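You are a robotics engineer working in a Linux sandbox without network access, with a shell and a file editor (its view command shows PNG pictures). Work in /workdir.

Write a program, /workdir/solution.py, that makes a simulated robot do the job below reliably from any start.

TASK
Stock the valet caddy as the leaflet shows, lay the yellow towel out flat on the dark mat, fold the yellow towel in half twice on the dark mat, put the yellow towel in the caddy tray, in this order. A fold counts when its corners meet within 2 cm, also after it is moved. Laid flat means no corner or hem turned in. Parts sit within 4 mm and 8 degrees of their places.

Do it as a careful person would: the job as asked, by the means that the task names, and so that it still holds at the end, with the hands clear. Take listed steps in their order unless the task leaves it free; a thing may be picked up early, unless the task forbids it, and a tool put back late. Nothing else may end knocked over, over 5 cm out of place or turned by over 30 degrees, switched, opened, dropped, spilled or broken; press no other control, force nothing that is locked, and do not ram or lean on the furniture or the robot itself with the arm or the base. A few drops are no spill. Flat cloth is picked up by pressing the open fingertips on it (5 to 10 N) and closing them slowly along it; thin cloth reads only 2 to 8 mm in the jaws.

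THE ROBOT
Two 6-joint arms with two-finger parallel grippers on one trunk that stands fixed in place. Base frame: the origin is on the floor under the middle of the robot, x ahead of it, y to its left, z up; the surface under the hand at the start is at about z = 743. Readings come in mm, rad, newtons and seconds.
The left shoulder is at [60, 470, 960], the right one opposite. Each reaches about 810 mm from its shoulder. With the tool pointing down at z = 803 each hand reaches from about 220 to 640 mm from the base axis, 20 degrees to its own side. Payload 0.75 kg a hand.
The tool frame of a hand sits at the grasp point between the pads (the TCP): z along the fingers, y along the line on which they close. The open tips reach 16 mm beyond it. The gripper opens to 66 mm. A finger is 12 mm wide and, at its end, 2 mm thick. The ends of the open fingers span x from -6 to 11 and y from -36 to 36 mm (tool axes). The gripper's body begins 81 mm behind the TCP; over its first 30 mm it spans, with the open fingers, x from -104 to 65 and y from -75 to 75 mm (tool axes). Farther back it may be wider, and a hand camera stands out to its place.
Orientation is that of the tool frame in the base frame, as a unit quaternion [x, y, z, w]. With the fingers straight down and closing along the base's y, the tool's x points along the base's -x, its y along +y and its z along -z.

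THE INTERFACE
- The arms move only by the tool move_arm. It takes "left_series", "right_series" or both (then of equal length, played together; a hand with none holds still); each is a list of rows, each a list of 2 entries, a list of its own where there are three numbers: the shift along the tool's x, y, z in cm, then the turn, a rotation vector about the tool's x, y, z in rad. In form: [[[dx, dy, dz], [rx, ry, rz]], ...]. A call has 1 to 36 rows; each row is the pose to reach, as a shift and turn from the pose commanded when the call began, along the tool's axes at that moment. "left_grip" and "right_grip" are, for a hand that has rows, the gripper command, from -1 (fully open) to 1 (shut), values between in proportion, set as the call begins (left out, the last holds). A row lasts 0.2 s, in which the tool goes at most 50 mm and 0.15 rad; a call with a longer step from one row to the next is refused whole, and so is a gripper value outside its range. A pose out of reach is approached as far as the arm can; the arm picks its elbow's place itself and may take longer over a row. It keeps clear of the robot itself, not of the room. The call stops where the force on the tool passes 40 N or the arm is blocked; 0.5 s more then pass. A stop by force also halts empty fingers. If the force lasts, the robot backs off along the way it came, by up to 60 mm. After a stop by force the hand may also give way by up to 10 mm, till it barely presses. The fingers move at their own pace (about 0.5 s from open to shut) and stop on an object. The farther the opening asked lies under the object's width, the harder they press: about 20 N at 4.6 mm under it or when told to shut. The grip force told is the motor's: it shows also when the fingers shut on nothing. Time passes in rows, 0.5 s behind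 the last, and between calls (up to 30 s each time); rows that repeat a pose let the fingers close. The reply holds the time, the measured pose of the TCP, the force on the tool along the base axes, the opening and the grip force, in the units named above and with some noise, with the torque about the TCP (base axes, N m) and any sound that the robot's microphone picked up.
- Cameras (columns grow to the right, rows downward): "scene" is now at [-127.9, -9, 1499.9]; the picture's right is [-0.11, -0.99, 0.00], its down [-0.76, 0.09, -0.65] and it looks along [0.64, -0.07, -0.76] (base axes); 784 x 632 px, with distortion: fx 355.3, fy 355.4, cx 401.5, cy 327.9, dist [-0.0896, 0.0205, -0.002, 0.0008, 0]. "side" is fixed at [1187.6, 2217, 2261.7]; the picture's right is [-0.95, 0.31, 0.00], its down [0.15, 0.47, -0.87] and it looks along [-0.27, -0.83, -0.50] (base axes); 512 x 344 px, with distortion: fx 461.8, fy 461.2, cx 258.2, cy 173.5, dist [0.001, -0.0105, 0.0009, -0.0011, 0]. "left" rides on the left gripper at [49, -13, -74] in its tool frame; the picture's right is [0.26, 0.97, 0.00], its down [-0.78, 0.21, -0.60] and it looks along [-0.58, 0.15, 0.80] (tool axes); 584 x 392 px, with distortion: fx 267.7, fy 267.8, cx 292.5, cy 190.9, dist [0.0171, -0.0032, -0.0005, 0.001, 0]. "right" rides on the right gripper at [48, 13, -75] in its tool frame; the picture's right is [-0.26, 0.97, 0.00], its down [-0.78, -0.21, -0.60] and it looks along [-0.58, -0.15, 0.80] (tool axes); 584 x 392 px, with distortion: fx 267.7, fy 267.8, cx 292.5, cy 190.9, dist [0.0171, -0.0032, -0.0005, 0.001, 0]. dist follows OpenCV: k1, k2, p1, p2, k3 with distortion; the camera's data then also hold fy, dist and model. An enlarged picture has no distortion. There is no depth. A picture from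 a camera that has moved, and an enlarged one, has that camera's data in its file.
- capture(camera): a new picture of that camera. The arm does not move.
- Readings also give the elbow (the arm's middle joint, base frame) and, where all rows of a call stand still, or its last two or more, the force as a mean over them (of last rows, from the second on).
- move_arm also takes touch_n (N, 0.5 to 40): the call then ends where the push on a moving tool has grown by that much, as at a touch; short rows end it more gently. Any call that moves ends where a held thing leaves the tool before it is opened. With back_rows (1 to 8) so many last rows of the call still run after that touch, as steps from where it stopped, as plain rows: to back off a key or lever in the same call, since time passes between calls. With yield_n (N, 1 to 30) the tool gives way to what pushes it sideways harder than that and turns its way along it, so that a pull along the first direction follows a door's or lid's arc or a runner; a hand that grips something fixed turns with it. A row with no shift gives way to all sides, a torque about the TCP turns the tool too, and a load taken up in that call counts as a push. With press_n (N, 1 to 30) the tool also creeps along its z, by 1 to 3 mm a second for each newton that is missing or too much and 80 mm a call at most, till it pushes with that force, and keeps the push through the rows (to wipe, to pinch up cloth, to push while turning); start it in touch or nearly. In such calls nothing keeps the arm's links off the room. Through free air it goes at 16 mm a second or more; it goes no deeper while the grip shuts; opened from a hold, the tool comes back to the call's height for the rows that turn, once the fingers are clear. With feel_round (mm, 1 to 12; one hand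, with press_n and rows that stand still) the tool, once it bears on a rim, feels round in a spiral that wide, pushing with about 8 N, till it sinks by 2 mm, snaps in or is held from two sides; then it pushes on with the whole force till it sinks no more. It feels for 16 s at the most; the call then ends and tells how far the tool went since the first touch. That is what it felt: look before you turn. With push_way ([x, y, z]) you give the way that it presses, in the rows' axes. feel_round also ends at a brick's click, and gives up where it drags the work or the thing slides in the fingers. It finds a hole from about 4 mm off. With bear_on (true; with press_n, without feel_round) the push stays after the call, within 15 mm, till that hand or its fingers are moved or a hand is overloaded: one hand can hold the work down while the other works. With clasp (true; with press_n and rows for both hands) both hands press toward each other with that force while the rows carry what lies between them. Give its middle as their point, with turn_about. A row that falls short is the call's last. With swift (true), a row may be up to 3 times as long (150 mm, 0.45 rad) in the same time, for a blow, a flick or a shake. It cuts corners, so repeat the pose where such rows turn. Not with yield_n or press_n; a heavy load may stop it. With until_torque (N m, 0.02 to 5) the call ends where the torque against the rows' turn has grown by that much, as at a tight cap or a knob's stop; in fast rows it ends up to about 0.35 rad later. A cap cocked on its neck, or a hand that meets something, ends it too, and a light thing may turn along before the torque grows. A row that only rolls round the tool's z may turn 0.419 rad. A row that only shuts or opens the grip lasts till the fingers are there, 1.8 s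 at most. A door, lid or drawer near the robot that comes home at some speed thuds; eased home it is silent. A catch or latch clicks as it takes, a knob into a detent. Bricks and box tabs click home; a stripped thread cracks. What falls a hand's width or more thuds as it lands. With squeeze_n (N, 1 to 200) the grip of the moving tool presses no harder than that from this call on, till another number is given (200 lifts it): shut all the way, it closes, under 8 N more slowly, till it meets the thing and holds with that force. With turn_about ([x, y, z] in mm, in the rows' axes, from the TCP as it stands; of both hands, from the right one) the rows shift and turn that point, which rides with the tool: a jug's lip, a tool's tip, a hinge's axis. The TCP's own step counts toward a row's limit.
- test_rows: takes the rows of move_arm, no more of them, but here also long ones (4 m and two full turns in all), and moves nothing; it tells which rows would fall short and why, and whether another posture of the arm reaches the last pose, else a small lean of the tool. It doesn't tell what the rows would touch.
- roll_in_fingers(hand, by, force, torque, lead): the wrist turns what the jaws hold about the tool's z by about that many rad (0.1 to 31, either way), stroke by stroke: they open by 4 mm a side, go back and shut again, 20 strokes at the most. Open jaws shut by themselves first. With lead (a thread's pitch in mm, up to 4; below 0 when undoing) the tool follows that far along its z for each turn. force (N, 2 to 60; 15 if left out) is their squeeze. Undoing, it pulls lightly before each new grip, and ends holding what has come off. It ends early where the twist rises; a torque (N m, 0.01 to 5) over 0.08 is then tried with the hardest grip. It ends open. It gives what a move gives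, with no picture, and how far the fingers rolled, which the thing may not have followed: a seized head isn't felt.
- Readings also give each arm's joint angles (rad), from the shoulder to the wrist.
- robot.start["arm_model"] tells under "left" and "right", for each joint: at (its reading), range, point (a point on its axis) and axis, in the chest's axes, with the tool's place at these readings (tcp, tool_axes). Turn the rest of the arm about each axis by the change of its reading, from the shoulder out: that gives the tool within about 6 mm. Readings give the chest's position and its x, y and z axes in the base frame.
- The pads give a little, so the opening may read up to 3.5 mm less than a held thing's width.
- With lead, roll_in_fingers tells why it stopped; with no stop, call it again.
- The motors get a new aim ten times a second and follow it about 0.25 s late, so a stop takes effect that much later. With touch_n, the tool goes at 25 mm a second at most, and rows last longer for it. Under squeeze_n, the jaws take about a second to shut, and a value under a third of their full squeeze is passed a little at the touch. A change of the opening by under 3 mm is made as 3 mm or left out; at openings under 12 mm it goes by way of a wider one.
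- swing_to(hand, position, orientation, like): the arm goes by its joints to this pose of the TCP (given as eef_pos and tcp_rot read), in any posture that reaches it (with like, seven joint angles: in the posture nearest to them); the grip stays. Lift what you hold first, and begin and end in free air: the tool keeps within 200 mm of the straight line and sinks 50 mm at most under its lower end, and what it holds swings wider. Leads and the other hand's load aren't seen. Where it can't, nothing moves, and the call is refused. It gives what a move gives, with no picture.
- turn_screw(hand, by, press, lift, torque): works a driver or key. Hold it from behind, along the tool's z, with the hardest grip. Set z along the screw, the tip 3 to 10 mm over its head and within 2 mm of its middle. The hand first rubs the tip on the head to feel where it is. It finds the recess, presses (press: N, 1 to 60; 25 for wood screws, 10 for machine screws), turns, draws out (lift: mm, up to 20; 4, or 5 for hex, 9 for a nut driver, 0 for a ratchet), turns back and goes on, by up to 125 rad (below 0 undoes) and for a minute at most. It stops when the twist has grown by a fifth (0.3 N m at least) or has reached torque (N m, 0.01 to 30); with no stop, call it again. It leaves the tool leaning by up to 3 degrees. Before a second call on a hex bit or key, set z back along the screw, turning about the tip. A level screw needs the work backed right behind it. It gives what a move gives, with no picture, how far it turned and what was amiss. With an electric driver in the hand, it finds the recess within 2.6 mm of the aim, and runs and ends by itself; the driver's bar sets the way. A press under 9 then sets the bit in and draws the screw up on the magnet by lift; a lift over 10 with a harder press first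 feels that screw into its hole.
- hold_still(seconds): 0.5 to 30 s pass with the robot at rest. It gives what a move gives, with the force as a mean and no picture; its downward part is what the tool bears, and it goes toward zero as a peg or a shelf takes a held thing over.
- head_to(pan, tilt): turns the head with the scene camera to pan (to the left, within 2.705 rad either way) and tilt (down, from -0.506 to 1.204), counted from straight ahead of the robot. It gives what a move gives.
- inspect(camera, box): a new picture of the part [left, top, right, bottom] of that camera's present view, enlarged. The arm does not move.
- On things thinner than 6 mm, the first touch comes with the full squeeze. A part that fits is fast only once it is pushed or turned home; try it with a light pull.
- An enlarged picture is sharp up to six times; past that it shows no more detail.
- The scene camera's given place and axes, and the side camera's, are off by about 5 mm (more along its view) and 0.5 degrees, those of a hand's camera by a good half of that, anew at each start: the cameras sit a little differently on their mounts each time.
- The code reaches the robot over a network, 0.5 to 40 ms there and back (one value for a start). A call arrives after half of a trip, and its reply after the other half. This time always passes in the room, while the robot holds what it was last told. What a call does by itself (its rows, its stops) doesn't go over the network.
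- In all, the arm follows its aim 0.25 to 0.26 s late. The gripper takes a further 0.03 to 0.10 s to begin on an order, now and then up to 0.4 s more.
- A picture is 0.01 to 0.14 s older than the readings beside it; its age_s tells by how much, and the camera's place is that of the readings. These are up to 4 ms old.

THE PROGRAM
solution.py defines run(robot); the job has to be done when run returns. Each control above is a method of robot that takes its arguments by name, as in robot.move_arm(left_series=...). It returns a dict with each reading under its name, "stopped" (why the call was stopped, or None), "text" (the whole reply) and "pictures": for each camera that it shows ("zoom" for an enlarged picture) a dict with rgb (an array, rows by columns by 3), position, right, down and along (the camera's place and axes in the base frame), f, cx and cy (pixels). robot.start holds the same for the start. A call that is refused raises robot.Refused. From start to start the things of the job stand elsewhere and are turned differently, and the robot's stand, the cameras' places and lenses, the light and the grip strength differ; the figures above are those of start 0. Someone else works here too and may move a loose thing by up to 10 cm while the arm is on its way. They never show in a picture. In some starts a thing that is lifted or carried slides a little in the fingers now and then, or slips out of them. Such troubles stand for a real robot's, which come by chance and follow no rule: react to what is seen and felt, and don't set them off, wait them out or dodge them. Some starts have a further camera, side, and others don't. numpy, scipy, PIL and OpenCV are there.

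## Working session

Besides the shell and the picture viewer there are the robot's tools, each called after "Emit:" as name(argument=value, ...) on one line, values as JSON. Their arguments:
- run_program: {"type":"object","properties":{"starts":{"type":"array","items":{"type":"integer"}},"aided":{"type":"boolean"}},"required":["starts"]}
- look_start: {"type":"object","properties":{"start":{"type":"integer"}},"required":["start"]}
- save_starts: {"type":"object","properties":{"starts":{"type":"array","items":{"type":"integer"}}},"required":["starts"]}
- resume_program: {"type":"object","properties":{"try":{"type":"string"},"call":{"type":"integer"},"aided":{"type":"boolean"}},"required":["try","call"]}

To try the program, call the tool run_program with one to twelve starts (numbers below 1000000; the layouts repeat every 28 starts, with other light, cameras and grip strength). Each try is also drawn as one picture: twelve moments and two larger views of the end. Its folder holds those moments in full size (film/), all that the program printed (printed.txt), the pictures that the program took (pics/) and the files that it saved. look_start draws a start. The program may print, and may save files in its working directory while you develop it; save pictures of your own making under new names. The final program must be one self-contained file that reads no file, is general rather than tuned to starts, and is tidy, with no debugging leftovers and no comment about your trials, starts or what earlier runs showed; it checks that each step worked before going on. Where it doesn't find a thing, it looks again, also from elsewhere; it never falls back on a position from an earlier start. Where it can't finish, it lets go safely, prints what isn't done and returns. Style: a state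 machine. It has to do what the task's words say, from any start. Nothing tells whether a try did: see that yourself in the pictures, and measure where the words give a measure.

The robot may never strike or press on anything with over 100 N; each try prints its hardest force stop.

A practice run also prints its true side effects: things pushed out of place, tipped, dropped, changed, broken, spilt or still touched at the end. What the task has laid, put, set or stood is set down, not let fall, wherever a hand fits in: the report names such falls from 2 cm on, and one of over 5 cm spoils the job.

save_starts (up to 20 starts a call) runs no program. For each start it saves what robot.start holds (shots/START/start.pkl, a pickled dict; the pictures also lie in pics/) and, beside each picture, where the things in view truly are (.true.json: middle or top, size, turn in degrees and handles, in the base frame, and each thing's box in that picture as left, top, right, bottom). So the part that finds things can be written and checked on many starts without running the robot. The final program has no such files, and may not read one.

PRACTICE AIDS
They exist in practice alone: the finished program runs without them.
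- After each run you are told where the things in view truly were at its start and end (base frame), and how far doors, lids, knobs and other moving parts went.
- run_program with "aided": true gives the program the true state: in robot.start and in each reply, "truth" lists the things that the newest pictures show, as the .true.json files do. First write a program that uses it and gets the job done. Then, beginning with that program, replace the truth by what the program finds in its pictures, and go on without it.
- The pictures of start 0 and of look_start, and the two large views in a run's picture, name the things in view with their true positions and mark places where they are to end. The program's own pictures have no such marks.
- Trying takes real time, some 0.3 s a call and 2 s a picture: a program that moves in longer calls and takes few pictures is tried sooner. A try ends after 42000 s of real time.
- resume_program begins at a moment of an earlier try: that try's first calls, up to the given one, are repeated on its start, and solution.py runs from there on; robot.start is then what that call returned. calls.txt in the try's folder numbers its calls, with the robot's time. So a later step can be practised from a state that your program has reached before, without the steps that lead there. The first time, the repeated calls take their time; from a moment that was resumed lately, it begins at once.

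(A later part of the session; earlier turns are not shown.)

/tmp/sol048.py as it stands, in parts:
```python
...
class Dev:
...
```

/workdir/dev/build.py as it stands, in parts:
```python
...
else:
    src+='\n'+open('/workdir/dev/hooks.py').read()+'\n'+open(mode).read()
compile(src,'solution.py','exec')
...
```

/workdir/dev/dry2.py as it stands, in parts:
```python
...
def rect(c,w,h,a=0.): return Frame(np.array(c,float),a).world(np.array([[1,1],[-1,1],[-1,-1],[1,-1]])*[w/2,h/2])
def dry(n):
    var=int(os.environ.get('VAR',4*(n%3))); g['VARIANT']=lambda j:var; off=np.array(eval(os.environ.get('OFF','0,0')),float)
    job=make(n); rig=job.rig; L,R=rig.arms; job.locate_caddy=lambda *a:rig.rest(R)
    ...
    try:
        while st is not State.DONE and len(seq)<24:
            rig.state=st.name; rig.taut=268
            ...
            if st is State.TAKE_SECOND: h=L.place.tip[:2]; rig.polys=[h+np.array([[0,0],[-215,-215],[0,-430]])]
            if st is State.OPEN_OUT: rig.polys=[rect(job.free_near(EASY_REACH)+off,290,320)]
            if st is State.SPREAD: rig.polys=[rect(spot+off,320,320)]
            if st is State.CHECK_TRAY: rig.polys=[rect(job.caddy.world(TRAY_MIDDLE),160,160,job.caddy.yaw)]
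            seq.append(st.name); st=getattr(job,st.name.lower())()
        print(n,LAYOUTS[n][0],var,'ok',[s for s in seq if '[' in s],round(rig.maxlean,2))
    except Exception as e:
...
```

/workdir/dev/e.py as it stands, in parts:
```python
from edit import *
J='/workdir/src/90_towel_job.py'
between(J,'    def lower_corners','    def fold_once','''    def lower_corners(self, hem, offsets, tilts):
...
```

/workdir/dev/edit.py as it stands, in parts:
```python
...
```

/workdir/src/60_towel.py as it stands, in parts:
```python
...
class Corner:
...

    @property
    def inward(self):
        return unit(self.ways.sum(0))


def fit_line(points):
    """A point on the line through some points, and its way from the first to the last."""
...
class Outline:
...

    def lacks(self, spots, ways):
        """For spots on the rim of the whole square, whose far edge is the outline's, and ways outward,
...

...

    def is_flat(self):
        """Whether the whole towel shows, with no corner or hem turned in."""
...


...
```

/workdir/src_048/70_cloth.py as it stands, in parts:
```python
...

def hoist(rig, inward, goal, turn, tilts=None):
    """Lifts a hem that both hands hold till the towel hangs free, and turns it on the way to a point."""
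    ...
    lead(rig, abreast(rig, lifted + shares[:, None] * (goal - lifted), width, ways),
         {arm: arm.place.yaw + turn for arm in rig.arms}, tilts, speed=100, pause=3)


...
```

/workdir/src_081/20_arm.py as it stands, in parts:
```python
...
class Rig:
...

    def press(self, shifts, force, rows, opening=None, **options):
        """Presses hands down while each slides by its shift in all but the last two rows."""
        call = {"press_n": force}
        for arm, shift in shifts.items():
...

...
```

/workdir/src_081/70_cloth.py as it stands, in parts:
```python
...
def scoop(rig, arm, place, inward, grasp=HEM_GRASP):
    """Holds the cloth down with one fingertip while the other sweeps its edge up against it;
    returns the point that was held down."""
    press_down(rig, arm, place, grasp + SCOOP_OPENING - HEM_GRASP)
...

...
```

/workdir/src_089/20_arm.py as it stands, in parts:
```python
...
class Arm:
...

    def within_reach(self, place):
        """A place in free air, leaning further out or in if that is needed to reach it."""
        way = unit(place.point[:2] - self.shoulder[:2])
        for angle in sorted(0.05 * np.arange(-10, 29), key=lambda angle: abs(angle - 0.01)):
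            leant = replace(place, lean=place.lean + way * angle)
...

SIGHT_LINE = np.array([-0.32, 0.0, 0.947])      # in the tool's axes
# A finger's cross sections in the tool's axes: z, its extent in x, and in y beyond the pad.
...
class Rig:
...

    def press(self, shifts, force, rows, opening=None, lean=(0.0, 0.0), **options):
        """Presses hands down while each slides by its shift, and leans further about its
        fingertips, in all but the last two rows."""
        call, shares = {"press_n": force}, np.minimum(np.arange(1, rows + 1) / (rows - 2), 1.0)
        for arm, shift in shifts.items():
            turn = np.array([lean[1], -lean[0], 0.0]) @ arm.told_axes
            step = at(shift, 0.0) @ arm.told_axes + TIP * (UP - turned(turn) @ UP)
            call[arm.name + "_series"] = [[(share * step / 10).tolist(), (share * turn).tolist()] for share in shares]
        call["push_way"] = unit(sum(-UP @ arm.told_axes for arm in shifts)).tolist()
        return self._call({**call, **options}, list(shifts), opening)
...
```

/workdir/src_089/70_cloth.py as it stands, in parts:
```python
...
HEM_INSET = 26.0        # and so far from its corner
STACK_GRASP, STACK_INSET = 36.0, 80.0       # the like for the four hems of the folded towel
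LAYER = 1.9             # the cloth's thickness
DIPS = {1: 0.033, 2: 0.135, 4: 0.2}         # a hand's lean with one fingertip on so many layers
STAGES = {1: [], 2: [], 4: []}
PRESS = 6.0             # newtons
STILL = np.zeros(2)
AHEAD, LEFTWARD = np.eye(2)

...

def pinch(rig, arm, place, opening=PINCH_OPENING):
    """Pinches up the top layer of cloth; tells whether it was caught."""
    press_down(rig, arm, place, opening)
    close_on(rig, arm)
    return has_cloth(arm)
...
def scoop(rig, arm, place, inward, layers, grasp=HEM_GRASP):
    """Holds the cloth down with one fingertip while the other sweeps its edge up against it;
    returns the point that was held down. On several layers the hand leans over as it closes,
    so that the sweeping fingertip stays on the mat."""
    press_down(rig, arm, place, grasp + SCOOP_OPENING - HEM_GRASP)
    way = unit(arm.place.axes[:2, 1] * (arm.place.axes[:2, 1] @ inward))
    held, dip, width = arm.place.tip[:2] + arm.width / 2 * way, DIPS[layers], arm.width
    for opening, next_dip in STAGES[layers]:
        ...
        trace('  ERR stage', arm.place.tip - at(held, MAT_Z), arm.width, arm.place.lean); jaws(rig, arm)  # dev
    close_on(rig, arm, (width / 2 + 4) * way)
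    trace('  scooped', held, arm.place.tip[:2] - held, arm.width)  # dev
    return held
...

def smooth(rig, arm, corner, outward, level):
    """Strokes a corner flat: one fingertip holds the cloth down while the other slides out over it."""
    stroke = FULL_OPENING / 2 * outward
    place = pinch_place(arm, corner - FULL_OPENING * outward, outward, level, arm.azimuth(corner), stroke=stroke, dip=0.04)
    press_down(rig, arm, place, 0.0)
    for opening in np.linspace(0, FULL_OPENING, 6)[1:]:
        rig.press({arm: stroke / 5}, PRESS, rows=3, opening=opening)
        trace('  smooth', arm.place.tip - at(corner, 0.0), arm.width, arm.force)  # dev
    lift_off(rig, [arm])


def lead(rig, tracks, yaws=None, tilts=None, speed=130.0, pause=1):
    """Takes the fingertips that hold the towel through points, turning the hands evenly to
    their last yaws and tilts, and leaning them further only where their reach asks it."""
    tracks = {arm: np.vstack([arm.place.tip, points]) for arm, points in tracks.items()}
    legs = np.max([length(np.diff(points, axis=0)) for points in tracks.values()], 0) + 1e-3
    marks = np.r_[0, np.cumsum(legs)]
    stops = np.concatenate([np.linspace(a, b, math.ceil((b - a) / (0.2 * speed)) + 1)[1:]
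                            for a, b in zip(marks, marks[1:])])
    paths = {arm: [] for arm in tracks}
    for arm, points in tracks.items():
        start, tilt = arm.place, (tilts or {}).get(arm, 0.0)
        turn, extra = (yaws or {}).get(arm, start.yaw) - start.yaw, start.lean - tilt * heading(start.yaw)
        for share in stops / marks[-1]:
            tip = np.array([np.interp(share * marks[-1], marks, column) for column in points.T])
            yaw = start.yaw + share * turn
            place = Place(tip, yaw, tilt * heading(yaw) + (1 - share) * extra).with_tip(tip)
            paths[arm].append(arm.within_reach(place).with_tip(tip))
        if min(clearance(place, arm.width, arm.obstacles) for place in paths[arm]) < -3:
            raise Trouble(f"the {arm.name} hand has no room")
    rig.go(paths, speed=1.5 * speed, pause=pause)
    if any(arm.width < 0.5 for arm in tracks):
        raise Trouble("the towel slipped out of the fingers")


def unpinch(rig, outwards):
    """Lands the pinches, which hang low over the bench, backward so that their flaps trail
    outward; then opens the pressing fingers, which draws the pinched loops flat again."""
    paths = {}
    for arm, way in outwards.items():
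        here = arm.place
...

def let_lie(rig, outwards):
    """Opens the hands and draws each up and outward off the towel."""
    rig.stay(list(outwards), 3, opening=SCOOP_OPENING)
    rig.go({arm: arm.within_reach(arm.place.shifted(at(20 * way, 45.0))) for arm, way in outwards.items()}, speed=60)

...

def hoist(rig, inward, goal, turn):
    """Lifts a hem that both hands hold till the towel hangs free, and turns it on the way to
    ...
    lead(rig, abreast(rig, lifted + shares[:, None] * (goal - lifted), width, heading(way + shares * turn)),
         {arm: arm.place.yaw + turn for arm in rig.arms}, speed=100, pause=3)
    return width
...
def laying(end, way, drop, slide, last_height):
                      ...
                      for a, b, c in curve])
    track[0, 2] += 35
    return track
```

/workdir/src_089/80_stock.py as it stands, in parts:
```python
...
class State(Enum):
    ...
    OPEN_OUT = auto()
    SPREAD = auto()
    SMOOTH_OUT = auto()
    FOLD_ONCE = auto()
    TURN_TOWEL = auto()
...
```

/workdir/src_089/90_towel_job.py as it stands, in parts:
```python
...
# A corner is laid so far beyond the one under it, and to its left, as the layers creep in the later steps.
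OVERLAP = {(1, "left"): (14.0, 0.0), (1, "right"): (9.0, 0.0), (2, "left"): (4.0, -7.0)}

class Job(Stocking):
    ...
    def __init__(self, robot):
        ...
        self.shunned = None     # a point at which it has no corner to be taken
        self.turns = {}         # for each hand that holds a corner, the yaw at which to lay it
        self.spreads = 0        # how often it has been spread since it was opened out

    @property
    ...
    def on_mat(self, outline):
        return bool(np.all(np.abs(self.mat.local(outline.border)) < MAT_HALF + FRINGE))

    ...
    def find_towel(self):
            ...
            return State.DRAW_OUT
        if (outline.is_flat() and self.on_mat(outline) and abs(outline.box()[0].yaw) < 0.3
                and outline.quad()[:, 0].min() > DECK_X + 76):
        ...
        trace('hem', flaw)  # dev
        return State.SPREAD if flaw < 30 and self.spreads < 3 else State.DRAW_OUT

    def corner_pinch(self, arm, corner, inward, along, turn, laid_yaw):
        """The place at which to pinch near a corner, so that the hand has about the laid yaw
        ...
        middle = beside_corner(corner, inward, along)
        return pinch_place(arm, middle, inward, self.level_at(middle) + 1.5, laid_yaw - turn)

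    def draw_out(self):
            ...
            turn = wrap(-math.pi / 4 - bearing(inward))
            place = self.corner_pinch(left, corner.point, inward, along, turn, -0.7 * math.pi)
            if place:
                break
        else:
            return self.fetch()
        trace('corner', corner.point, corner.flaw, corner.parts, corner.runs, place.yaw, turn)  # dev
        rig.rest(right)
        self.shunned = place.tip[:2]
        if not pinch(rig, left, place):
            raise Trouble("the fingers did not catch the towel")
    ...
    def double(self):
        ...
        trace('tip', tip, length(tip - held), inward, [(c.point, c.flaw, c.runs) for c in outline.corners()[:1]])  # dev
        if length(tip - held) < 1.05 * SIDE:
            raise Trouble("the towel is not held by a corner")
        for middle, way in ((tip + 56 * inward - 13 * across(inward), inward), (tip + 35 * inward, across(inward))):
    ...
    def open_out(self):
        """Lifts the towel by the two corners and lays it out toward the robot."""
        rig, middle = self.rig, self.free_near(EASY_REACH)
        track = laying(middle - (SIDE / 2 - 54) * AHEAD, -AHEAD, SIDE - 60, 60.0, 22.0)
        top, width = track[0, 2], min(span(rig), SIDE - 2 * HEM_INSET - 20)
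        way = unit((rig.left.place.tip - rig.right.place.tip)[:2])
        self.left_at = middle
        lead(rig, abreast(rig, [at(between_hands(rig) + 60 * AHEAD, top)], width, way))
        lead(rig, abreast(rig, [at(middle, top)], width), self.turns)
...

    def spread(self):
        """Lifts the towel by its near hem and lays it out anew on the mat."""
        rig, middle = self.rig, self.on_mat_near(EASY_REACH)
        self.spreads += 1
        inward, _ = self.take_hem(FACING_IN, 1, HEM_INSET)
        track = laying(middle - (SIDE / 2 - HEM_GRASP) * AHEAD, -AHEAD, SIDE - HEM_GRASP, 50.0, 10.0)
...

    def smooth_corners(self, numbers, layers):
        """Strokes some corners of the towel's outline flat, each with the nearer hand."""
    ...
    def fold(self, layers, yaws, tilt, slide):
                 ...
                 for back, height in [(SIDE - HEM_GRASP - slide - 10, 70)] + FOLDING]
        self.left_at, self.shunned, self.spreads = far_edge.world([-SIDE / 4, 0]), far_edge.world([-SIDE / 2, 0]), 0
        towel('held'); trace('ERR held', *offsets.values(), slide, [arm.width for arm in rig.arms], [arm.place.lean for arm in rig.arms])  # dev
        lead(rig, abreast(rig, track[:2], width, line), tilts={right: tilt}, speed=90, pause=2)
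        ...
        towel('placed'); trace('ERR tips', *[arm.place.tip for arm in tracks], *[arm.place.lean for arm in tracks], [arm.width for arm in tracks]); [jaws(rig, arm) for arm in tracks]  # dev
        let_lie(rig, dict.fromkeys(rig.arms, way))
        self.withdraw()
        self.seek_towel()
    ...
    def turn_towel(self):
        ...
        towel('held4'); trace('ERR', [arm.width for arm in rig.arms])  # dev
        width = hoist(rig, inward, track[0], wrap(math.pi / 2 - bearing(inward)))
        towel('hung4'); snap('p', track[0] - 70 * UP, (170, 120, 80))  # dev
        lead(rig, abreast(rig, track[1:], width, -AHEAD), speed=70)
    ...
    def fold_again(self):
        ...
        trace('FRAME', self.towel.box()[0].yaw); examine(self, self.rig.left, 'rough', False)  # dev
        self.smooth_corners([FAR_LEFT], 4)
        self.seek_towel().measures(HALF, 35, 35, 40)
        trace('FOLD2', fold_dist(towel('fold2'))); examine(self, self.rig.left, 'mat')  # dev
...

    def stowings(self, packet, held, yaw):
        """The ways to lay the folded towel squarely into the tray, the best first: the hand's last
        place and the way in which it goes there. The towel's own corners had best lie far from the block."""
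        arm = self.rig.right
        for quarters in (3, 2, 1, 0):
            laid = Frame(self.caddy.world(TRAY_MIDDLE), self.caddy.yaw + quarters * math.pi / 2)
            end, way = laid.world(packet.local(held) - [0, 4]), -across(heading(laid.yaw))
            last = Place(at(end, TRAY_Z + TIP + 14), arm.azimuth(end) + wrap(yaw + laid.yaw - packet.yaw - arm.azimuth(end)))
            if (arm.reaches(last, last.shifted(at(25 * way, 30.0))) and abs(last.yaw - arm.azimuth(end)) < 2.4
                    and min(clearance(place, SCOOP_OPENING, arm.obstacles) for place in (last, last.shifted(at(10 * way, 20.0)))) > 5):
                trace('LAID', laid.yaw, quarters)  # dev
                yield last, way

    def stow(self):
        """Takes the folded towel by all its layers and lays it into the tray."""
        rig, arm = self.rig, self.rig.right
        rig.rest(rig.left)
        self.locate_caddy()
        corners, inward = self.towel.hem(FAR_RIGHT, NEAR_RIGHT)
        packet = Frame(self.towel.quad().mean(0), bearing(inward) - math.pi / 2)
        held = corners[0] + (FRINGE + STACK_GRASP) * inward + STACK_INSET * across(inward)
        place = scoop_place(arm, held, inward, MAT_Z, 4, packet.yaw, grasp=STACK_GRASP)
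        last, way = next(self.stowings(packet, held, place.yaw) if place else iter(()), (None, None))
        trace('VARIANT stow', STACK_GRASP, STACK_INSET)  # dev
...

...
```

```bash
cd /workdir; for f in $(grep -l DRAG runs/*/log.txt); do echo $f; grep -E "DRAG|TOWEL" $f | tail -n +9| sed 's/\.0//g' | cut -d']' -f2- | cut -c1-130 | head -12; done | head -40; python3 dev/tl.py 089 205 212 | sed 's/ M[^o]*area [0-9.]*//g' | cut -c1-220 | head -40
```

```text
runs/052_start25/log.txt
 DRAG [311.3,196.7] [7,2] landed [313.3,195.3,746.1] went [5.8,-0.1,0.2]
 TOWEL n [[307,210,744],[316,-87,744],[326,-104,745],[305,208,744]] open 0.49 top 7590 {}
 TOWEL n [[307,210,744],[316,-87,744],[326,-104,745],[305,208,744]] open 0.49 top 7590 {}
 DRAG [337.3,-92.7] [-10,17] landed [337.5,-92.8,746.3] went [-6.9,10.7,0.4]
 TOWEL n [[307,210,744],[315,-86,744],[312,-101,749],[305,208,744]] open 0.49 top 7610 {}
 DRAG [323.3,-89.7] [3,15] landed [325.5,-87.7,746.7] went [3.4,8.4,-0.2]
 TOWEL n [[307,210,744],[315,-86,744],[301,-97,750],[305,208,744]] open 0.49 top 7590 {}
 TOWEL end [[307,210,744],[315,-86,744],[301,-97,750],[305,208,744]] open 0.49 top 7590 {}
===== 205 [431.5,37.5]
353:FIND_TOWEL open 0.24 top 805 z[741,741,770,743] 360:DRAW_OUT 373:DOUBLE TROUBLE the towel is not held by a corner 
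379:FIND_TOWEL open 0.40 top 784 z[744,744,763,743] 385:DRAW_OUT 398:DOUBLE 429:TAKE_SECOND 443:OPEN_OUT 
465:FIND_TOWEL open 0.93 top 767 z[752,750,744,752] 
539:FIND_TOWEL open 0.99 top 753 z[752,744,744,752] 
553:FOLD_ONCE FOLD rough [299,315,9,23,300,317] FOLD1 [294,314,9,26,296,317] 634:TURN_TOWEL TROUBLE the hands would meet TROUBLE letting go the towel slipped out of the fingers 
658:FIND_TOWEL open 0.23 top 793 z[744,758,744,752] 664:DRAW_OUT 679:DOUBLE TROUBLE the towel is not where it was laid 
685:FIND_TOWEL open 0.25 top 803 z[741,744,744,741] 689:DRAW_OUT TROUBLE the fingers did not catch the towel 
698:FIND_TOWEL open 0.25 top 801 z[741,744,745,741] 703:DRAW_OUT 716:DOUBLE TROUBLE the towel is not where it was laid 
722:FIND_TOWEL open 0.28 top 790 z[743,744,745,752] 728:DRAW_OUT 742:DOUBLE 773:TAKE_SECOND 787:OPEN_OUT 
808:FIND_TOWEL open 0.98 top 756 z[744,756,744,745] 
820:FOLD_ONCE FOLD rough [299,302,15,19,304,306] FOLD1 [306,305,15,15,307,307] 904:TURN_TOWEL TROUBLE the hands would meet 
928:FIND_TOWEL open 0.46 top 769 z[744,752,762,750]
===== 212 [425.3,40.3]
355:FIND_TOWEL open 0.28 top 793 z[741,742,744,741] 362:DRAW_OUT 375:DOUBLE 408:TAKE_SECOND 422:OPEN_OUT 
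444:FIND_TOWEL open 1 top 751 z[749,744,744,745] 
457:FOLD_ONCE FOLD rough [313,303,11,17,314,304] FOLD1 [313,303,11,15,315,305] 538:TURN_TOWEL TROUBLE the hands would meet 
562:FIND_TOWEL open 0.49 top 763 z[748,744,750,749] 569:DRAW_OUT 584:DOUBLE TROUBLE the towel is not held by a corner 
590:FIND_TOWEL open 0.41 top 779 z[752,744,750,745] 596:DRAW_OUT 610:DOUBLE TROUBLE the towel is not held by a corner 
616:FIND_TOWEL open 0.39 top 769 z[744,743,742,746] 622:DRAW_OUT 636:DOUBLE TROUBLE the towel is not where it was laid 
642:FIND_TOWEL open 0.35 top 784 z[741,750,747,744] 648:DRAW_OUT 661:DOUBLE TROUBLE the towel is not held by a corner 
667:FIND_TOWEL open 0.38 top 774 z[749,744,744,750] 673:DRAW_OUT 687:DOUBLE TROUBLE the towel is not held by a corner 
693:FIND_TOWEL open 0.32 top 788 z[747,744,744,745] 699:DRAW_OUT 714:DOUBLE TROUBLE the towel is not held by a corner 
720:FIND_TOWEL open 0.35 top 784 z[753,741,741,750] 724:DRAW_OUT 738:DOUBLE TROUBLE the towel is not held by a corner 
744:FIND_TOWEL open 0.35 top 789 z[752,744,744,745] 750:DRAW_OUT 765:DOUBLE TROUBLE the towel is not held by a corner 
771:FIND_TOWEL open 0.39 top 776 z[744,741,747,751] 777:DRAW_OUT 790:DOUBLE 822:TAKE_SECOND 835:OPEN_OUT 
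857:FIND_TOWEL open 0.99 top 754 z[745,744,747,750] 
870:FOLD_ONCE FOLD rough [29,297,293,303,301,21] FOLD turned [27,312,314,298,302,19] 
990:FOLD_AGAIN FOLD rough [23,32,20,17,28,38] FOLD2 [24,29,22,9,29,34] 
1085:STOW VARIANT stow 36 80 FOLD held [25,27,30,7,34,33] 3 FOLD hung [21,52,13,51,31,56] 3.20 FOLD in [13,34,28,38,35,25] 1111:CHECK_TRAY TRAY [6,9.9] [13,36,28,40,35,23] TROUBLE the towel does not lie folded in the tra
1157:FIND_TOWEL open 0.24 top 786 z[745,747,760,745]
```

```bash
cd /workdir; cat > /tmp/e1.py <<'EOF'
import sys; sys.path.insert(0,'/workdir/dev')
from edit import *
A='/workdir/src/20_arm.py'; C='/workdir/src/70_cloth.py'; T='/workdir/src/60_towel.py'; J='/workdir/src/90_towel_job.py'; S='/workdir/src/80_stock.py'
sub(A,('''    def within_reach(self, place):
        """A place in free air, leaning further out or in if that is needed to reach it."""
        way = unit(place.point[:2] - self.shoulder[:2])
''','''    def within_reach(self, place, away=np.zeros(2)):
        """A place in free air, leaning further out or in if that is needed to reach it; but hardly
        along the way that points away from the other hand, which would bring their bodies nearer."""
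        way = unit(place.point[:2] - self.shoulder[:2])
        way = unit(way - 0.75 * max(way @ away, 0.0) * away)
'''),
('''    def press(self, shifts, force, rows, opening=None, lean=(0.0, 0.0), **options):
        """Presses hands down while each slides by its shift, and leans further about its
        fingertips, in all but the last two rows."""
''','''    def press(self, shifts, force, rows, opening=None, **options):
        """Presses hands down while each slides by its shift in all but the last two rows."""
'''),
('''            turn = np.array([lean[1], -lean[0], 0.0]) @ arm.told_axes
            step = at(shift, 0.0) @ arm.told_axes + TIP * (UP - turned(turn) @ UP)
            call[arm.name + "_series"] = [[(share * step / 10).tolist(), (share * turn).tolist()] for share in shares]
''','''            step = at(shift, 0.0) @ arm.told_axes
            call[arm.name + "_series"] = [[(share * step / 10).tolist(), [0, 0, 0]] for share in shares]
'''))
sub(C,('''STACK_GRASP, STACK_INSET = 36.0, 80.0       # the like for the four hems of the folded towel
''','''STACK_GRASP = 48.0      # so much of the twice folded towel
'''),('STAGES = {1: [], 2: [], 4: []}\n',''),
('''    returns the point that was held down. On several layers the hand leans over as it closes,
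    so that the sweeping fingertip stays on the mat."""''','''    returns the point that was held down."""'''))
between(C,'    held, dip, width = arm.place.tip','    close_on(rig, arm, (width / 2 + 4) * way)','''    held = arm.place.tip[:2] + arm.width / 2 * way
    close_on(rig, arm, (arm.width / 2 + 4) * way)
''') if False else None
s=open(C).read()
i=s.index('    held, dip, width = arm.place.tip'); j=s.index("    trace('  scooped'")
s=s[:i]+'''    held = arm.place.tip[:2] + arm.width / 2 * way
    close_on(rig, arm, (arm.width / 2 + 4) * way)
'''+s[j:]
i=s.index('def smooth('); j=s.index('def unpinch(')
s=s[:i]+'''def smooth(rig, arm, corner, outward, level):
    """Strokes a corner flat: one fingertip holds the cloth down while the other slides out over it."""
    stroke = (FULL_OPENING / 2 + TRAIL) * outward
    place = pinch_place(arm, corner - FULL_OPENING * outward, outward, level, arm.azimuth(corner), stroke=stroke, dip=0.04)
    press_down(rig, arm, place, 0.0)
    for opening in np.linspace(0, FULL_OPENING, 6)[1:]:
        rig.press({arm: stroke / 5}, PRESS, rows=3, opening=opening)
        trace('  smooth', arm.place.tip - at(corner, 0.0), arm.width, arm.force)  # dev
    lift_off(rig, [arm])


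def holding_place(arm, stroking, back):
    """A place, about the shift back from that of a stroking hand and clear of it, at which to
    hold the cloth down. None if out of reach."""
    for swing, lean, roll in itertools.product((0.0, 0.3, -0.3, 0.6, -0.6), (0.0, 0.2, 0.4), (0.0, 0.6, -0.6, 1.2, -1.2, 2.0, -2.0)):
        shift = turned(swing * UP) @ at(back, 0.0)
        spot = stroking.tip + shift
        with suppress(Trouble):
            place = arm.within_reach(Place(spot + 30 * UP, arm.azimuth(spot) + roll, -lean * unit(shift[:2]))).with_tip(spot)
            if length(place.lean) < 0.7 and min(hands_apart(place, stroking), clearance(place, 0.0, arm.obstacles)) > 22:
                return place
    return None


def stroke_out(rig, start, end, back, level):
    """One hand strokes the cloth from a start to an end while the other holds it down so far back."""
    way = unit(end - start)
    arm = min(rig.arms, key=lambda arm: max(length(end - arm.shoulder[:2]),
                                            length(start - back * way - rig.other(arm).shoulder[:2])))
    holder = rig.other(arm)
    place = pinch_place(arm, start, way, level, arm.azimuth(start), stroke=end - start)
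    places = {holder: place and holding_place(holder, place, -back * way), arm: place}
    for hand in places:
        rig.rest(hand)
    hover(rig, places, 0.0)
    press_down(rig, holder, places[holder], 0.0)
    rig.press({holder: STILL}, PRESS + 4, rows=4, bear_on=True)
    press_down(rig, arm, place, 0.0)
    h0, a0 = holder.place.tip, arm.place.tip  # dev
    rig.press({arm: end - start + TRAIL * way}, PRESS - 2, rows=4 + int(length(end - start) / 9))
    trace('  STROKE', arm.name, start, end, 'went', arm.place.tip - a0, arm.force, 'holder', h0, holder.place.tip - h0, holder.force)  # dev
    lift_off(rig, rig.arms)


def lead(rig, tracks, yaws=None, tilts=None, speed=130.0, pause=1):
    """Takes the fingertips that hold the towel through points, turning the hands evenly to
    their last yaws and tilts, and leaning them further only where their reach asks it."""
    tracks = {arm: np.vstack([arm.place.tip, points]) for arm, points in tracks.items()}
    legs = np.max([length(np.diff(points, axis=0)) for points in tracks.values()], 0) + 1e-3
    marks = np.r_[0, np.cumsum(legs)]
    stops = np.concatenate([np.linspace(a, b, math.ceil((b - a) / (0.2 * speed)) + 1)[1:]
                            for a, b in zip(marks, marks[1:])])
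    tips = {arm: np.stack([np.interp(stops, marks, column) for column in points.T], -1) for arm, points in tracks.items()}
    paths = {arm: [] for arm in tracks}
    for arm, path in paths.items():
        start, tilt = arm.place, (tilts or {}).get(arm, 0.0)
        turn, extra = (yaws or {}).get(arm, start.yaw) - start.yaw, start.lean - tilt * heading(start.yaw)
        for share, tip, middle in zip(stops / marks[-1], tips[arm], np.mean(list(tips.values()), 0)):
            yaw = start.yaw + share * turn
            place = Place(tip, yaw, tilt * heading(yaw) + (1 - share) * extra).with_tip(tip)
            path.append(arm.within_reach(place, unit((tip - middle)[:2])).with_tip(tip))
        if min(clearance(place, arm.width, arm.obstacles) for place in path) < -3:
            raise Trouble(f"the {arm.name} hand has no room")
    rig.go(paths, speed=1.5 * speed, pause=pause)
    if any(arm.width < 0.5 for arm in tracks):
        raise Trouble("the towel slipped out of the fingers")


'''+s[j:]
open(C,'w').write(s)
sub(C,('''STILL = np.zeros(2)
''','''TRAIL = 9.0             # a pressing hand ends a slide this far short
STILL = np.zeros(2)
'''),
('''def let_lie(rig, outwards):
    """Opens the hands and draws each up and outward off the towel."""
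    rig.stay(list(outwards), 3, opening=SCOOP_OPENING)
''','''def let_lie(rig, outwards, opening=SCOOP_OPENING):
    """Opens the hands and draws each up and outward off the towel."""
    rig.stay(list(outwards), 3, opening=opening)
'''),
('''def pinch(rig, arm, place, opening=PINCH_OPENING):
    """Pinches up the top layer of cloth; tells whether it was caught."""
    press_down(rig, arm, place, opening)
''','''def pinch(rig, arm, place, slide=STILL):
    """Pinches up the top layer of cloth, which it may first slide off those under it; tells
    whether it was caught."""
    press_down(rig, arm, place, PINCH_OPENING)
    if slide.any():
        rig.press({arm: slide + TRAIL * unit(slide)}, PRESS, rows=10)
'''))
s=open(T).read()
i=s.index('    def lacks('); j=s.index('    def is_flat(')
s=s[:i]+'''    def lacks(self, laid):
        """Where the towel falls short of a whole square: spots on the square's rim, each with the way
        outward and by how much. Its far hem was laid last if laid is 1, its near hem if it is -1;
        the corners count only once that hem is out."""
        frame, size = self.box()
        square, steps = Frame(frame.world([laid * (WHOLE - size[0]) / 2, 0]), frame.yaw), np.arange(-10.0, 150.0)
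        for spots, ways, least in (([[laid, 0.82], [laid, -0.82], [laid, 0]], [[laid, 0]] * 3, 9), (SQUARE, SQUARE, 12)):
            spots, ways = square.world(np.array(spots) * WHOLE / 2), unit(square.world(ways) - square.origin)
            lacks = steps[(self.value(self.mask, spots - steps[:, None, None] * ways) > 0.5).argmax(0)]
            trace('lacks', lacks)  # dev
            if lacks.max() > least:
                return [entry for entry in zip(spots, ways, lacks) if entry[2] > least]
        return []

'''+s[j:]
open(T,'w').write(s)
sub(S,('''    SPREAD = auto()
    SMOOTH_OUT = auto()
''','''    IRON = auto()
    SPREAD = auto()
'''))
sub(J,('{(1, "left"): (14.0, 0.0), (1, "right"): (9.0, 0.0), (2, "left"): (4.0, -7.0)}','{(1, "left"): (8.0, 0.0), (1, "right"): (8.0, 0.0), (2, "left"): (-1.0, -1.0)}'),
('''        self.spreads = 0        # how often it has been spread since it was opened out
''','''        self.laid = -1          # whether it was last laid out toward the robot (-1) or away from it (1)
        self.irons = 0          # how often it has been stroked out since then
        self.spreads = 0        # how often it has been spread since it was opened out
'''),
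('''    @property
    def own_arm(self):
        """The arm on whose side the mat lies."""
        return self.rig.left if self.mat.origin[1] > 15 else self.rig.right

''',''),
('''    @property
    def mat_is_far(self):
        """Whether one hand does not get down to the far hem of a towel on the mat."""
        return length(self.on_mat_near(EASY_REACH) - EASY_REACH) > 55

''',''),
('< MAT_HALF + FRINGE))','< MAT_HALF + 2 * FRINGE))'),
('''        if (outline.is_flat() and self.on_mat''','''        if outline.lacks(self.laid) and self.irons < 2:
            return State.IRON
        if (outline.is_flat() and self.on_mat'''),
('if flaw < 30 and self.spreads < 3','if flaw < 40 and self.spreads < 2'),
('''    def corner_pinch(self, arm, corner, inward, along, turn, laid_yaw):''','''    def corner_pinch(self, arm, corner, inward, along, turn, laid_yaw, slide=STILL):'''),
('self.level_at(middle) + 1.5, laid_yaw - turn)','self.level_at(middle) + 1.5, laid_yaw - turn, stroke=slide)'),
('''            place = self.corner_pinch(left, corner.point, inward, along, turn, -0.7 * math.pi)
            if place:
                break
''','''            slides = [-45 * along - 25 * inward, -45 * along, -70 * inward] * self.layered + [STILL]
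            pinches = ((self.corner_pinch(left, corner.point, inward, along, turn, -0.7 * math.pi, slide), slide) for slide in slides)
            place, slide = next(((place, slide) for place, slide in pinches if place), (None, None))
            if place:
                break
'''),
("place.yaw, turn)  # dev","place.yaw, turn, 'slide', slide)  # dev"),
('if not pinch(rig, left, place):','if not pinch(rig, left, place, slide):'),
('''        self.turns = {} ''','''        self.layered = False    # whether its corners may lie on one another
        self.turns = {} '''),
('''        if length(tip - held) < 1.05 * SIDE:
''','''        self.layered = bool(length(tip - held) < 1.05 * SIDE)
        if self.layered:
'''),
('''        rig, middle = self.rig, self.free_near(EASY_REACH)
        track = laying(middle - (SIDE / 2 - 54) * AHEAD, -AHEAD, SIDE - 60, 60.0, 22.0)
''','''        rig, middle = self.rig, self.on_mat_near(EASY_REACH)
        track = laying(middle - (SIDE / 2 - 54) * AHEAD, -AHEAD, SIDE - 60, 60.0, 22.0)
'''),
('''        self.left_at = middle
        lead(rig, abreast(rig, [at(between_hands(rig) + 60''','''        self.left_at, self.laid, self.irons = middle, -1, 0
        lead(rig, abreast(rig, [at(between_hands(rig) + 60'''),
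('''        self.left_at, self.shunned, self.spreads = far_edge.world([-SIDE / 4, 0]), far_edge.world([-SIDE / 2, 0]), 0
''','''        self.left_at, self.shunned, self.layered = far_edge.world([-SIDE / 4, 0]), far_edge.world([-SIDE / 2, -40 * tilt]), True
'''),
('''        let_lie(rig, dict.fromkeys(rig.arms, way))
''','''        let_lie(rig, dict.fromkeys(rig.arms, way), (16.0, 16.0, 38.0)[VARIANT(self) % 3]); trace('VARIANT release', VARIANT(self) % 3 == 2)
'''),
('''        self.smooth_corners([FAR_LEFT], 4)
''','''        trace('VARIANT pull', VARIANT(self) // 2 % 2)  # dev
        if VARIANT(self) // 2 % 2:
            corner, _, closed, _ = self.towel.quad()
            with suppress(Trouble):
                stroke_out(self.rig, corner + 55 * unit(closed - corner), corner, 145.0, MAT_Z + 4 * LAYER)
        else:
            self.smooth_corners([FAR_LEFT], 4)
'''))
sub(C,('''    track[0, 2] += 35
''','''    track[0, 2] += 35
    track[:, 0] = track[:, 0].clip(DECK_X + 62, 640)
'''))
s=open(J).read()
i=s.index('    def spread('); j=s.index('    def smooth_corners(')
s=s[:i]+'''    def iron(self):
        """Strokes the towel outward wherever it falls short of its whole square."""
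        self.irons += 1
        towel('uniron'); snap('p', at(self.left_at, 750.), (180, 180, 10))  # dev
        for spot, way, lack in self.towel.lacks(self.laid):
            start, end = spot - min(2 * lack + 25, 125) * way, spot + 6 * way
            if abs(way[1]) < 0.4 and (VARIANT(self) + self.irons) % 2: start = spot - (lack + 12) * way  # dev
            trace('VARIANT iron', lack, length(start - spot) - lack, way)  # dev
            with suppress(Trouble):
                stroke_out(self.rig, start, np.maximum(end, [DECK_X + 82, -math.inf]), 180.0, CLOTH_Z)
        snap('p', at(self.left_at, 750.), (180, 180, 10))  # dev
        return State.FIND_TOWEL

    def spread(self):
        """Lifts the towel by its near hem and lays it out anew on the mat; turned over unless it
        was flat, so that what was tucked under comes to lie on top."""
        rig, middle = self.rig, self.on_mat_near(EASY_REACH)
        self.spreads += 1
        inward, _ = self.take_hem(FACING_IN, 1, 18.0 + min(self.towel.raggedness((NEAR_LEFT, NEAR_RIGHT), 60), 30))
        self.left_at, self.laid, self.irons = middle, -1 if self.towel.is_flat() else 1, 0
        way = self.laid * AHEAD
        trace('VARIANT laid', self.laid)  # dev
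        track = laying(middle + (SIDE / 2 - HEM_GRASP + 9) * way, way, SIDE - HEM_GRASP, 50.0, 10.0)
        hoist(rig, inward, at([EASY_REACH[0], middle[1]], track[0, 2]), -bearing(inward))
        width = stretch(rig, SIDE - HEM_INSET)
        lead(rig, abreast(rig, track[:1], width), pause=4)
        lead(rig, abreast(rig, track[1:], width), speed=110)
        towel('laid3')  # dev
        let_lie(rig, dict.fromkeys(rig.arms, way), 16.0)
        return State.FIND_TOWEL

'''+s[j:]
i=s.index('    def stowings('); j=s.index('    def check_tray(')
s=s[:i]+'''    def stowings(self, packet, held, yaw):
        """The ways to draw the folded towel over a rim squarely into the tray, the best first: the
        hand's last place and the way in which it goes there."""
        arm = self.rig.right
        for quarters in (3, 2, 1):
            laid = Frame(self.caddy.world(TRAY_MIDDLE), self.caddy.yaw + quarters * math.pi / 2)
            end, way = laid.world(packet.local(held) - [0, 4]), -across(heading(laid.yaw))
            last = Place(at(end, TRAY_Z + TIP + 14), arm.azimuth(end) + wrap(yaw + laid.yaw - packet.yaw - arm.azimuth(end)))
            if (arm.reaches(last, last.shifted(at(25 * way, 30.0))) and abs(last.yaw - arm.azimuth(end)) < 2.4
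                    and min(clearance(place, SCOOP_OPENING, arm.obstacles) for place in (last, last.shifted(at(10 * way, 20.0)))) > 5):
                trace('LAID', laid.yaw, quarters)  # dev
                yield last, way

    def stow(self):
        """Takes the folded towel by its closed edge and draws it over the rim into the tray."""
        rig, arm = self.rig, self.rig.right
        rig.rest(rig.left)
        self.locate_caddy()
        corners, inward = self.towel.hem(FAR_RIGHT, NEAR_RIGHT)
        packet = Frame(self.towel.quad().mean(0), bearing(inward) - math.pi / 2)
        held = np.mean(corners, 0) + (FRINGE + STACK_GRASP) * inward
        place = scoop_place(arm, held, inward, MAT_Z, 4, packet.yaw, grasp=STACK_GRASP)
        last, way = next(self.stowings(packet, held, place.yaw) if place else iter(()), (None, None))
        if last is None:
            raise Trouble("the folded towel or the tray is out of reach")
        held = scoop(rig, arm, place, inward, 4, STACK_GRASP)
        trace('FOLD held', fold_dist(towel('held3')), arm.width)  # dev
        drop = SIDE / 2 - STACK_GRASP
        track = over_rim(last.point[:2], way, drop)
        high = HOLE_Z + BOTTLE.height + drop + 45
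        self.left_at, self.shunned = self.caddy.world(TRAY_MIDDLE), track[-1, :2]
        lead(rig, {arm: [at(held + 20 * inward, MAT_Z + 0.5 * drop), at(held + 0.6 * drop * inward, MAT_Z + drop),
                         at(held + 0.6 * drop * inward, high)]}, speed=90)
        lead(rig, {arm: [at(track[0], high)]}, {arm: last.yaw}, speed=100)
        lead(rig, {arm: track[:1]}, pause=3)
        snap('p', at(self.caddy.world(TRAY_MIDDLE), 810.0), (140, 140, 80))  # dev
        lead(rig, {arm: track[1:]}, speed=70)
        trace('FOLD in', fold_dist(towel('in'))); jaws(rig, arm)  # dev
        let_lie(rig, {arm: way})
        return State.CHECK_TRAY

'''+s[j:]
open(J,'w').write(s)
s=open(C).read().rstrip('\n')+'''


def over_rim(end, way, drop):
    """The track along a way on which cloth that hangs by the drop is drawn over the tray's rim."""
    arc = (drop - 25) * heading(np.radians([65, 40, 15]))
    return np.array([at(end + (run - drop - 18) * way, RIM_Z + height)
                     for run, height in [(-50, drop - 3), (-5, drop - 12), *arc, (drop - 5, 5), (drop + 18, -7)]])


'''
open(C,'w').write(s)
EOF
python3 /tmp/e1.py; grep -n "RIM_Z\|TRAY" src/40_kit.py; ls runs/092_start25/; grep -n "RIM_Z" -B12 -A8 runs/092_start25/*.py 2>/dev/null | tail -40; cat dev/build.py; head -20 dev/lib.py
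```

```text
34:BLOCK_Z, HOLE_Z, TRAY_Z, RIM_Z = 780.0, 748.0, 744.0, 766.0
36:TRAY_MIDDLE, TRAY_HALF = np.array([0.0, -59.0]), 96.0
calls.pkl
calls.txt
dbg
film
film.png
job.pkl
log.txt
pics
printed.txt
solution.py
710-PARTS = [Part("glass cleaner bottle", BOTTLE, "blue"), Part("wax bottle", BOTTLE, "orange"),
711-         Part("wheel cleaner bottle", BOTTLE, "red"), Part("touch-up paint stick", STICK, "black"),
712-         Part("lacquer stick", STICK, "white"), Part("door seal stick", STICK, "green"),
713-         Part("lock oil stick", STICK, "purple")]
714-# Hue and its tolerance in degrees, and the least saturation.
715-HUES = {"red": (0, 11, 0.5), "orange": (22, 10, 0.55), "yellow": (47, 14, 0.36), "green": (127, 28, 0.25),
716-        "teal": (188, 14, 0.25), "blue": (220, 14, 0.5), "purple": (270, 22, 0.22)}
717-
718-# The caddy in its own frame: a block with holes, and the tray toward -y.
719:BLOCK_Z, HOLE_Z, TRAY_Z, RIM_Z = 780.0, 748.0, 744.0, 766.0
720-BLOCK = np.array([[-102.0, 42.0], [102.0, 42.0], [102.0, 161.0], [-102.0, 161.0]])
721-TRAY_MIDDLE, TRAY_HALF = np.array([0.0, -59.0]), 96.0
722-HOLES = {BOTTLE: np.array([[x, 126.5] for x in (-68.0, 0.0, 68.0)]),
723-         STICK: np.array([[x, 67.5] for x in (-76.5, -25.5, 25.5, 76.5)])}
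724-HOLE_PLAY = 2.0
725-
726-
727-def ramp(value, low, high):
--
2531-    trace('REL',tag,*[np.round(R@(p-c[1])) for p in c[[0,2,3]]],c[:,2].min())
2532-def stow2(self,order,grasp,inset,path):
2533-    rig, arm = self.rig, self.rig.right
2534-    self.seek_towel(); rig.rest(rig.left)
2535-    corners, inward = self.towel.hem(FAR_RIGHT, NEAR_RIGHT)
2536-    packet = Frame(self.towel.quad().mean(0), bearing(inward) - math.pi / 2)
2537-    held = corners[0] + (FRINGE + grasp) * inward + inset * across(inward)
2538-    place = scoop_place(arm, held, inward, MAT_Z, 4, packet.yaw, grasp=grasp)
2539-    last, way = next(self.stowings(packet, held, place.yaw)); a=bearing(way)+math.pi/2
2540-    uv('before',packet.yaw,order)
2541-    held = scoop(rig, arm, place, inward, 4, grasp); uv('held',packet.yaw,order)
2542-    drop = SIDE / 2 - grasp
2543:    track=np.array([at(last.point[:2]+(s-drop-18)*way,RIM_Z+z) for s,z in path(drop)])
2544-    high = HOLE_Z + BOTTLE.height + drop + 45
2545-    lead(rig, {arm: [at(held + 20 * inward, MAT_Z + 0.5 * drop), at(held + 0.6 * drop * inward, MAT_Z + drop),
2546-                     at(held + 0.6 * drop * inward, high)]}, speed=90); uv('hung',packet.yaw,order)
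2547-    lead(rig, {arm: [at(track[0], high)]}, {arm: last.yaw}, speed=100)
2548-    T=at(self.caddy.world(TRAY_MIDDLE)-40*way, 790.0)
2549-    for i,p in enumerate(track):
2550-        lead(rig, {arm: [p]}, speed=70); uv(str(i),a,order); snap('p',T,(110,110,50))
2551-    let_lie(rig, {arm: way}); rig.rest(arm); uv('tray',a,order); snap('p',T,(110,110,50))
"""build.py [exp.py|final]  -> /workdir/solution.py"""
import sys,glob,re
mode=sys.argv[1]
src=''.join(open(f).read() for f in sorted(glob.glob('/workdir/src/*.py')))
if mode=='final':
    src='\n'.join(l for l in src.split('\n') if not l.rstrip().endswith('# dev')).rstrip()+'\n'
else:
    src+='\n'+open('/workdir/dev/hooks.py').read()+'\n'+open(mode).read()
compile(src,'solution.py','exec')
open('/workdir/solution.py','w').write(src)
"""offline access to the program's code and to kept data"""
import glob,pickle,sys,os,json
import numpy as np, cv2
sys.path.insert(0,'/workdir/dev')
from common import truth,start,loadpic,grid
np.set_printoptions(linewidth=200,suppress=True,precision=2)
def trace(*a): pass
def keep(*a,**k): pass
for _f in sorted(glob.glob('/workdir/src/*.py')): exec(compile(open(_f).read(),_f,'exec'),globals())
def unpack(o):
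    if isinstance(o,tuple) and len(o)==2 and isinstance(o[0],str):
        if o[0]=='View':
            v=View.__new__(View); v.__dict__.update(o[1]); v.rgb=cv2.imdecode(v.rgb,1); v.free=cv2.imdecode(v.free,0)>0; return v
        if o[0] in('Frame','Place'): return globals()[o[0]](**o[1])
    if isinstance(o,list): return [unpack(x) for x in o]
    if isinstance(o,dict): return {k:unpack(x) for k,x in o.items()}
    return o
def load(f): return unpack(pickle.load(open(f,'rb')))
def kept(run,tag): return [load(f) for f in sorted(glob.glob(f'{run}/dbg/*_{tag}.pkl'))]
def calls(run):
```

```bash
cd /workdir; cat > /tmp/e2.py <<'EOF'
import sys; sys.path.insert(0,'/workdir/dev')
from edit import *
sub('/workdir/dev/dry2.py',('''rig.polys=[rect(job.free_near(EASY_REACH)+off,290,320)]
            if st is State.SPREAD: rig.polys=[rect(spot+off,320,320)]
''','''rig.polys=[rect(spot+off+[15,0],290,320)]
            if st is State.SPREAD: rig.polys=[rect(spot+off-[15,0],290,320)]
            if st is State.IRON: rig.polys=[rect(spot+off,320,320) if job.spreads else spot+off+np.array([[160,130],[130,160],[-130,160],[-160,130],[-160,-130],[-130,-160],[130,-160],[160,-130]])]
'''),
('''def dry(n):
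''','''_so=lib.stroke_out; skipped=[]
def so(rig,start,end,*a):
    try: _so(rig,start,end,*a)
    except Trouble as t: skipped.append((rig.state[:4],np.round(end).astype(int).tolist(),np.round(unit(end-start)).astype(int).tolist(),str(t)[-12:])); raise
g['stroke_out']=so
def dry(n):
    skipped.clear()
'''),("[s for s in seq if '[' in s]","len(seq),str(skipped).replace(' ','')"),("4*(n%3)","2"),('len(seq)<24','len(seq)<34'))
EOF
python3 /tmp/e2.py; cd dev; nproc; time (echo 0 5 1 4 6 19 3 22 | xargs -n4 -P2 python3 dry2.py | cut -c1-260)
```

```text
2
6 [435.0, 40.0] 2 TURN_TOWEL Trouble('the right hand does not reach [550.  76. 925.]') [('turn_towel', 293), ('hoist', 234), ('lead', 182), ('within_reach', 146)]
     ('parts', 'IRON') (10, ('right', [547.0, -123.0, 753.0], 1.42, [0.1, 0.69]))
0 [485.0, -110.0] 2 TURN_TOWEL Trouble('the right hand does not reach [549.  76. 925.]') [('turn_towel', 293), ('hoist', 234), ('lead', 182), ('within_reach', 146)]
5 [485.0, -160.0] 2 SPREAD Trouble('the left hand does not reach [584.   8. 786.]') [('spread', 220), ('lead', 182), ('within_reach', 146)]
19 [435.0, -10.0] 2 TURN_TOWEL Trouble('the right hand does not reach [550.  76. 925.]') [('turn_towel', 293), ('hoist', 234), ('lead', 182), ('within_reach', 146)]
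1 [435.0, -60.0] 2 TURN_TOWEL Trouble('the right hand does not reach [550.  76. 925.]') [('turn_towel', 293), ('hoist', 234), ('lead', 182), ('within_reach', 146)]
3 [385.0, -10.0] 2 TURN_TOWEL Trouble('the right hand does not reach [550.  76. 925.]') [('turn_towel', 293), ('hoist', 234), ('lead', 182), ('within_reach', 146)]
4 [435.0, -110.0] 2 TURN_TOWEL Trouble('the right hand does not reach [550.  76. 925.]') [('turn_towel', 293), ('hoist', 234), ('lead', 182), ('within_reach', 146)]
22 [385.0, 40.0] 2 ok 19 [('IRON',[582,9],[1,0],'outofreach')] 1.25
real	1m26.063s
user	2m28.605s
sys	0m7.725s
```

```bash
cd /workdir/dev; cat > /tmp/t.py <<'EOF'
from mock import *
job=make(1); L,R=job.rig.arms
for w in (195,215):
  for y in (76,90):
    for tilt in (0,.25):
      o=[]
      for k in (0,.3,.45,.6):
        tipR=np.array([439+w/2,y,909.]); tipL=tipR-[w,0,0]
        try:
            p=R.within_reach(Place(tipR,0.).with_tip(tipR),np.array([math.sqrt(k/.75),0])).with_tip(tipR)
            o.append((k,round(hands_apart(p,Place(tipL,0.,np.array([tilt,0])).with_tip(tipL))),round(float(length(p.lean)),2)))
        except Trouble: o.append((k,None))
      print(w,y,tilt,o)
EOF
PYTHONPATH=. python3 /tmp/t.py; grep -B6 "hands would meet" ../runs/089_start200/log.txt ../runs/089_start212/log.txt | cut -d' ' -f4- | cut -c1-150 | grep -v "down\|pressed" | head -12
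```

```text
  pinched [351.3,-183.8,744.3] 8.20
  scooped [353.2,-183.8] [-0.01,0.27] 2.20
TOWEL held4 [[477.0,85.0,746.0],[475.0,-229.0,744.0],[481.0,-225.0,755.0],[489.0,82.0,754.0]] open 0.44 top 785.00 {}
ERR [2.20,2.20]
TROUBLE the hands would meet
--
  pinched [344.6,-187.7,744.3] 10.00
  scooped [345.7,-185.5] [0.88,-3.21] 8.20
TOWEL held4 [[479.0,-229.0,752.0],[472.0,-230.0,744.0],[471.0,78.0,750.0],[480.0,74.0,750.0]] open 0.44 top 768.00 {}
ERR [2.20,8.20]
TROUBLE the hands would meet
--Traceback (most recent call last):
  File "/tmp/t.py", line 1, in <module>
    from mock import *
  File "/workdir/dev/mock.py", line 2, in <module>
    from lib import *
  File "/workdir/dev/lib.py", line 3, in <module>
    import numpy as np, cv2
ModuleNotFoundError: No module named 'cv2'
```

```bash
cd /workdir/dev; cp /tmp/t.py t.py; python3 t.py
```

```text
195 76 0 [(0, 0, 0.85), (0.3, 0, 0.85), (0.45, 1, 0.9), (0.6, 13, 0.9)]
195 76 0.25 [(0, 29, 0.85), (0.3, 29, 0.85), (0.45, 33, 0.9), (0.6, 43, 0.9)]
195 90 0 [(0, 0, 0.9), (0.3, 0, 0.9), (0.45, 5, 0.95), (0.6, 19, 1.05)]
195 90 0.25 [(0, 31, 0.9), (0.3, 29, 0.9), (0.45, 35, 0.95), (0.6, 51, 1.05)]
215 76 0 [(0, 7, 0.9), (0.3, 8, 0.9), (0.45, 18, 0.9), (0.6, 32, 1.0)]
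215 76 0.25 [(0, 42, 0.9), (0.3, 45, 0.9), (0.45, 51, 0.9), (0.6, 63, 1.0)]
215 90 0 [(0, 8, 0.95), (0.3, 11, 1.0), (0.45, 22, 1.05), (0.6, 38, 1.15)]
215 90 0.25 [(0, 43, 0.95), (0.3, 46, 1.0), (0.45, 54, 1.05), (0.6, 71, 1.15)]
```

```bash
cd /workdir; cat > /tmp/e3.py <<'EOF'
import sys; sys.path.insert(0,'/workdir/dev')
from edit import *
A='/workdir/src/20_arm.py'; C='/workdir/src/70_cloth.py'; T='/workdir/src/60_towel.py'; J='/workdir/src/90_towel_job.py'; S='/workdir/src/80_stock.py'
def take(old,new,a,b):
    o=open(old).read(); n=open(new).read()
    open(new,'w').write(n[:n.index(a)]+o[o.index(a):o.index(b)]+n[n.index(b):])
take('/workdir/src_089/20_arm.py',A,'    def within_reach(','SIGHT_LINE = np')
take('/workdir/src_089/70_cloth.py',C,'def lead(','def unpinch(')
sub(C,('def hoist(rig, inward, goal, turn):','def hoist(rig, inward, goal, turn, tilts=None):'),
('for arm in rig.arms}, speed=100, pause=3)','for arm in rig.arms}, tilts, speed=100, pause=3)'))
sub(J,('wrap(math.pi / 2 - bearing(inward)))\n        towel(\'hung4\')','wrap(math.pi / 2 - bearing(inward)), {rig.left: 0.25})\n        towel(\'hung4\')'))
EOF
python3 /tmp/e3.py; cd dev; time (echo 0 5 1 4 6 19 3 22 | xargs -n4 -P2 python3 dry2.py | cut -c1-260)
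```

```text
6 [435.0, 40.0] 2 ok 19 [('IRON',[592,9],[1,0],'outofreach')] 1.05
     ('parts', 'IRON') (10, ('right', [547.0, -123.0, 753.0], 1.42, [0.1, 0.69]))
     ('parts', 'STOW') (11, ('right', [457.0, -402.0, 786.0], 1.94, [-0.0, 0.0]))
0 [485.0, -110.0] 2 ok 19 [('IRON',[287,-210],[-1,0],'outofreach'),('IRON',[614,53],[1,0],'outofreach')] 1.25
5 [485.0, -160.0] 2 SPREAD Trouble('the left hand does not reach [584.   8. 786.]') [('spread', 220), ('lead', 182), ('within_reach', 144)]
19 [435.0, -10.0] 2 ok 19 [('IRON',[592,0],[1,0],'outofreach')] 1.15
1 [435.0, -60.0] 2 ok 19 [('IRON',[591,-29],[1,0],'outofreach')] 1.15
3 [385.0, -10.0] 2 ok 19 [('IRON',[583,0],[1,0],'outofreach')] 1.15
     ('parts', 'STOW') (11, ('right', [378.0, -418.0, 786.0], 1.47, [0.0, -0.0]))
4 [435.0, -110.0] 2 ok 19 [('IRON',[264,-210],[-1,0],'outofreach')] 1.15
22 [385.0, 40.0] 2 ok 19 [('IRON',[582,9],[1,0],'outofreach')] 1.05
real	1m39.257s
user	2m52.836s
sys	0m9.086s
```

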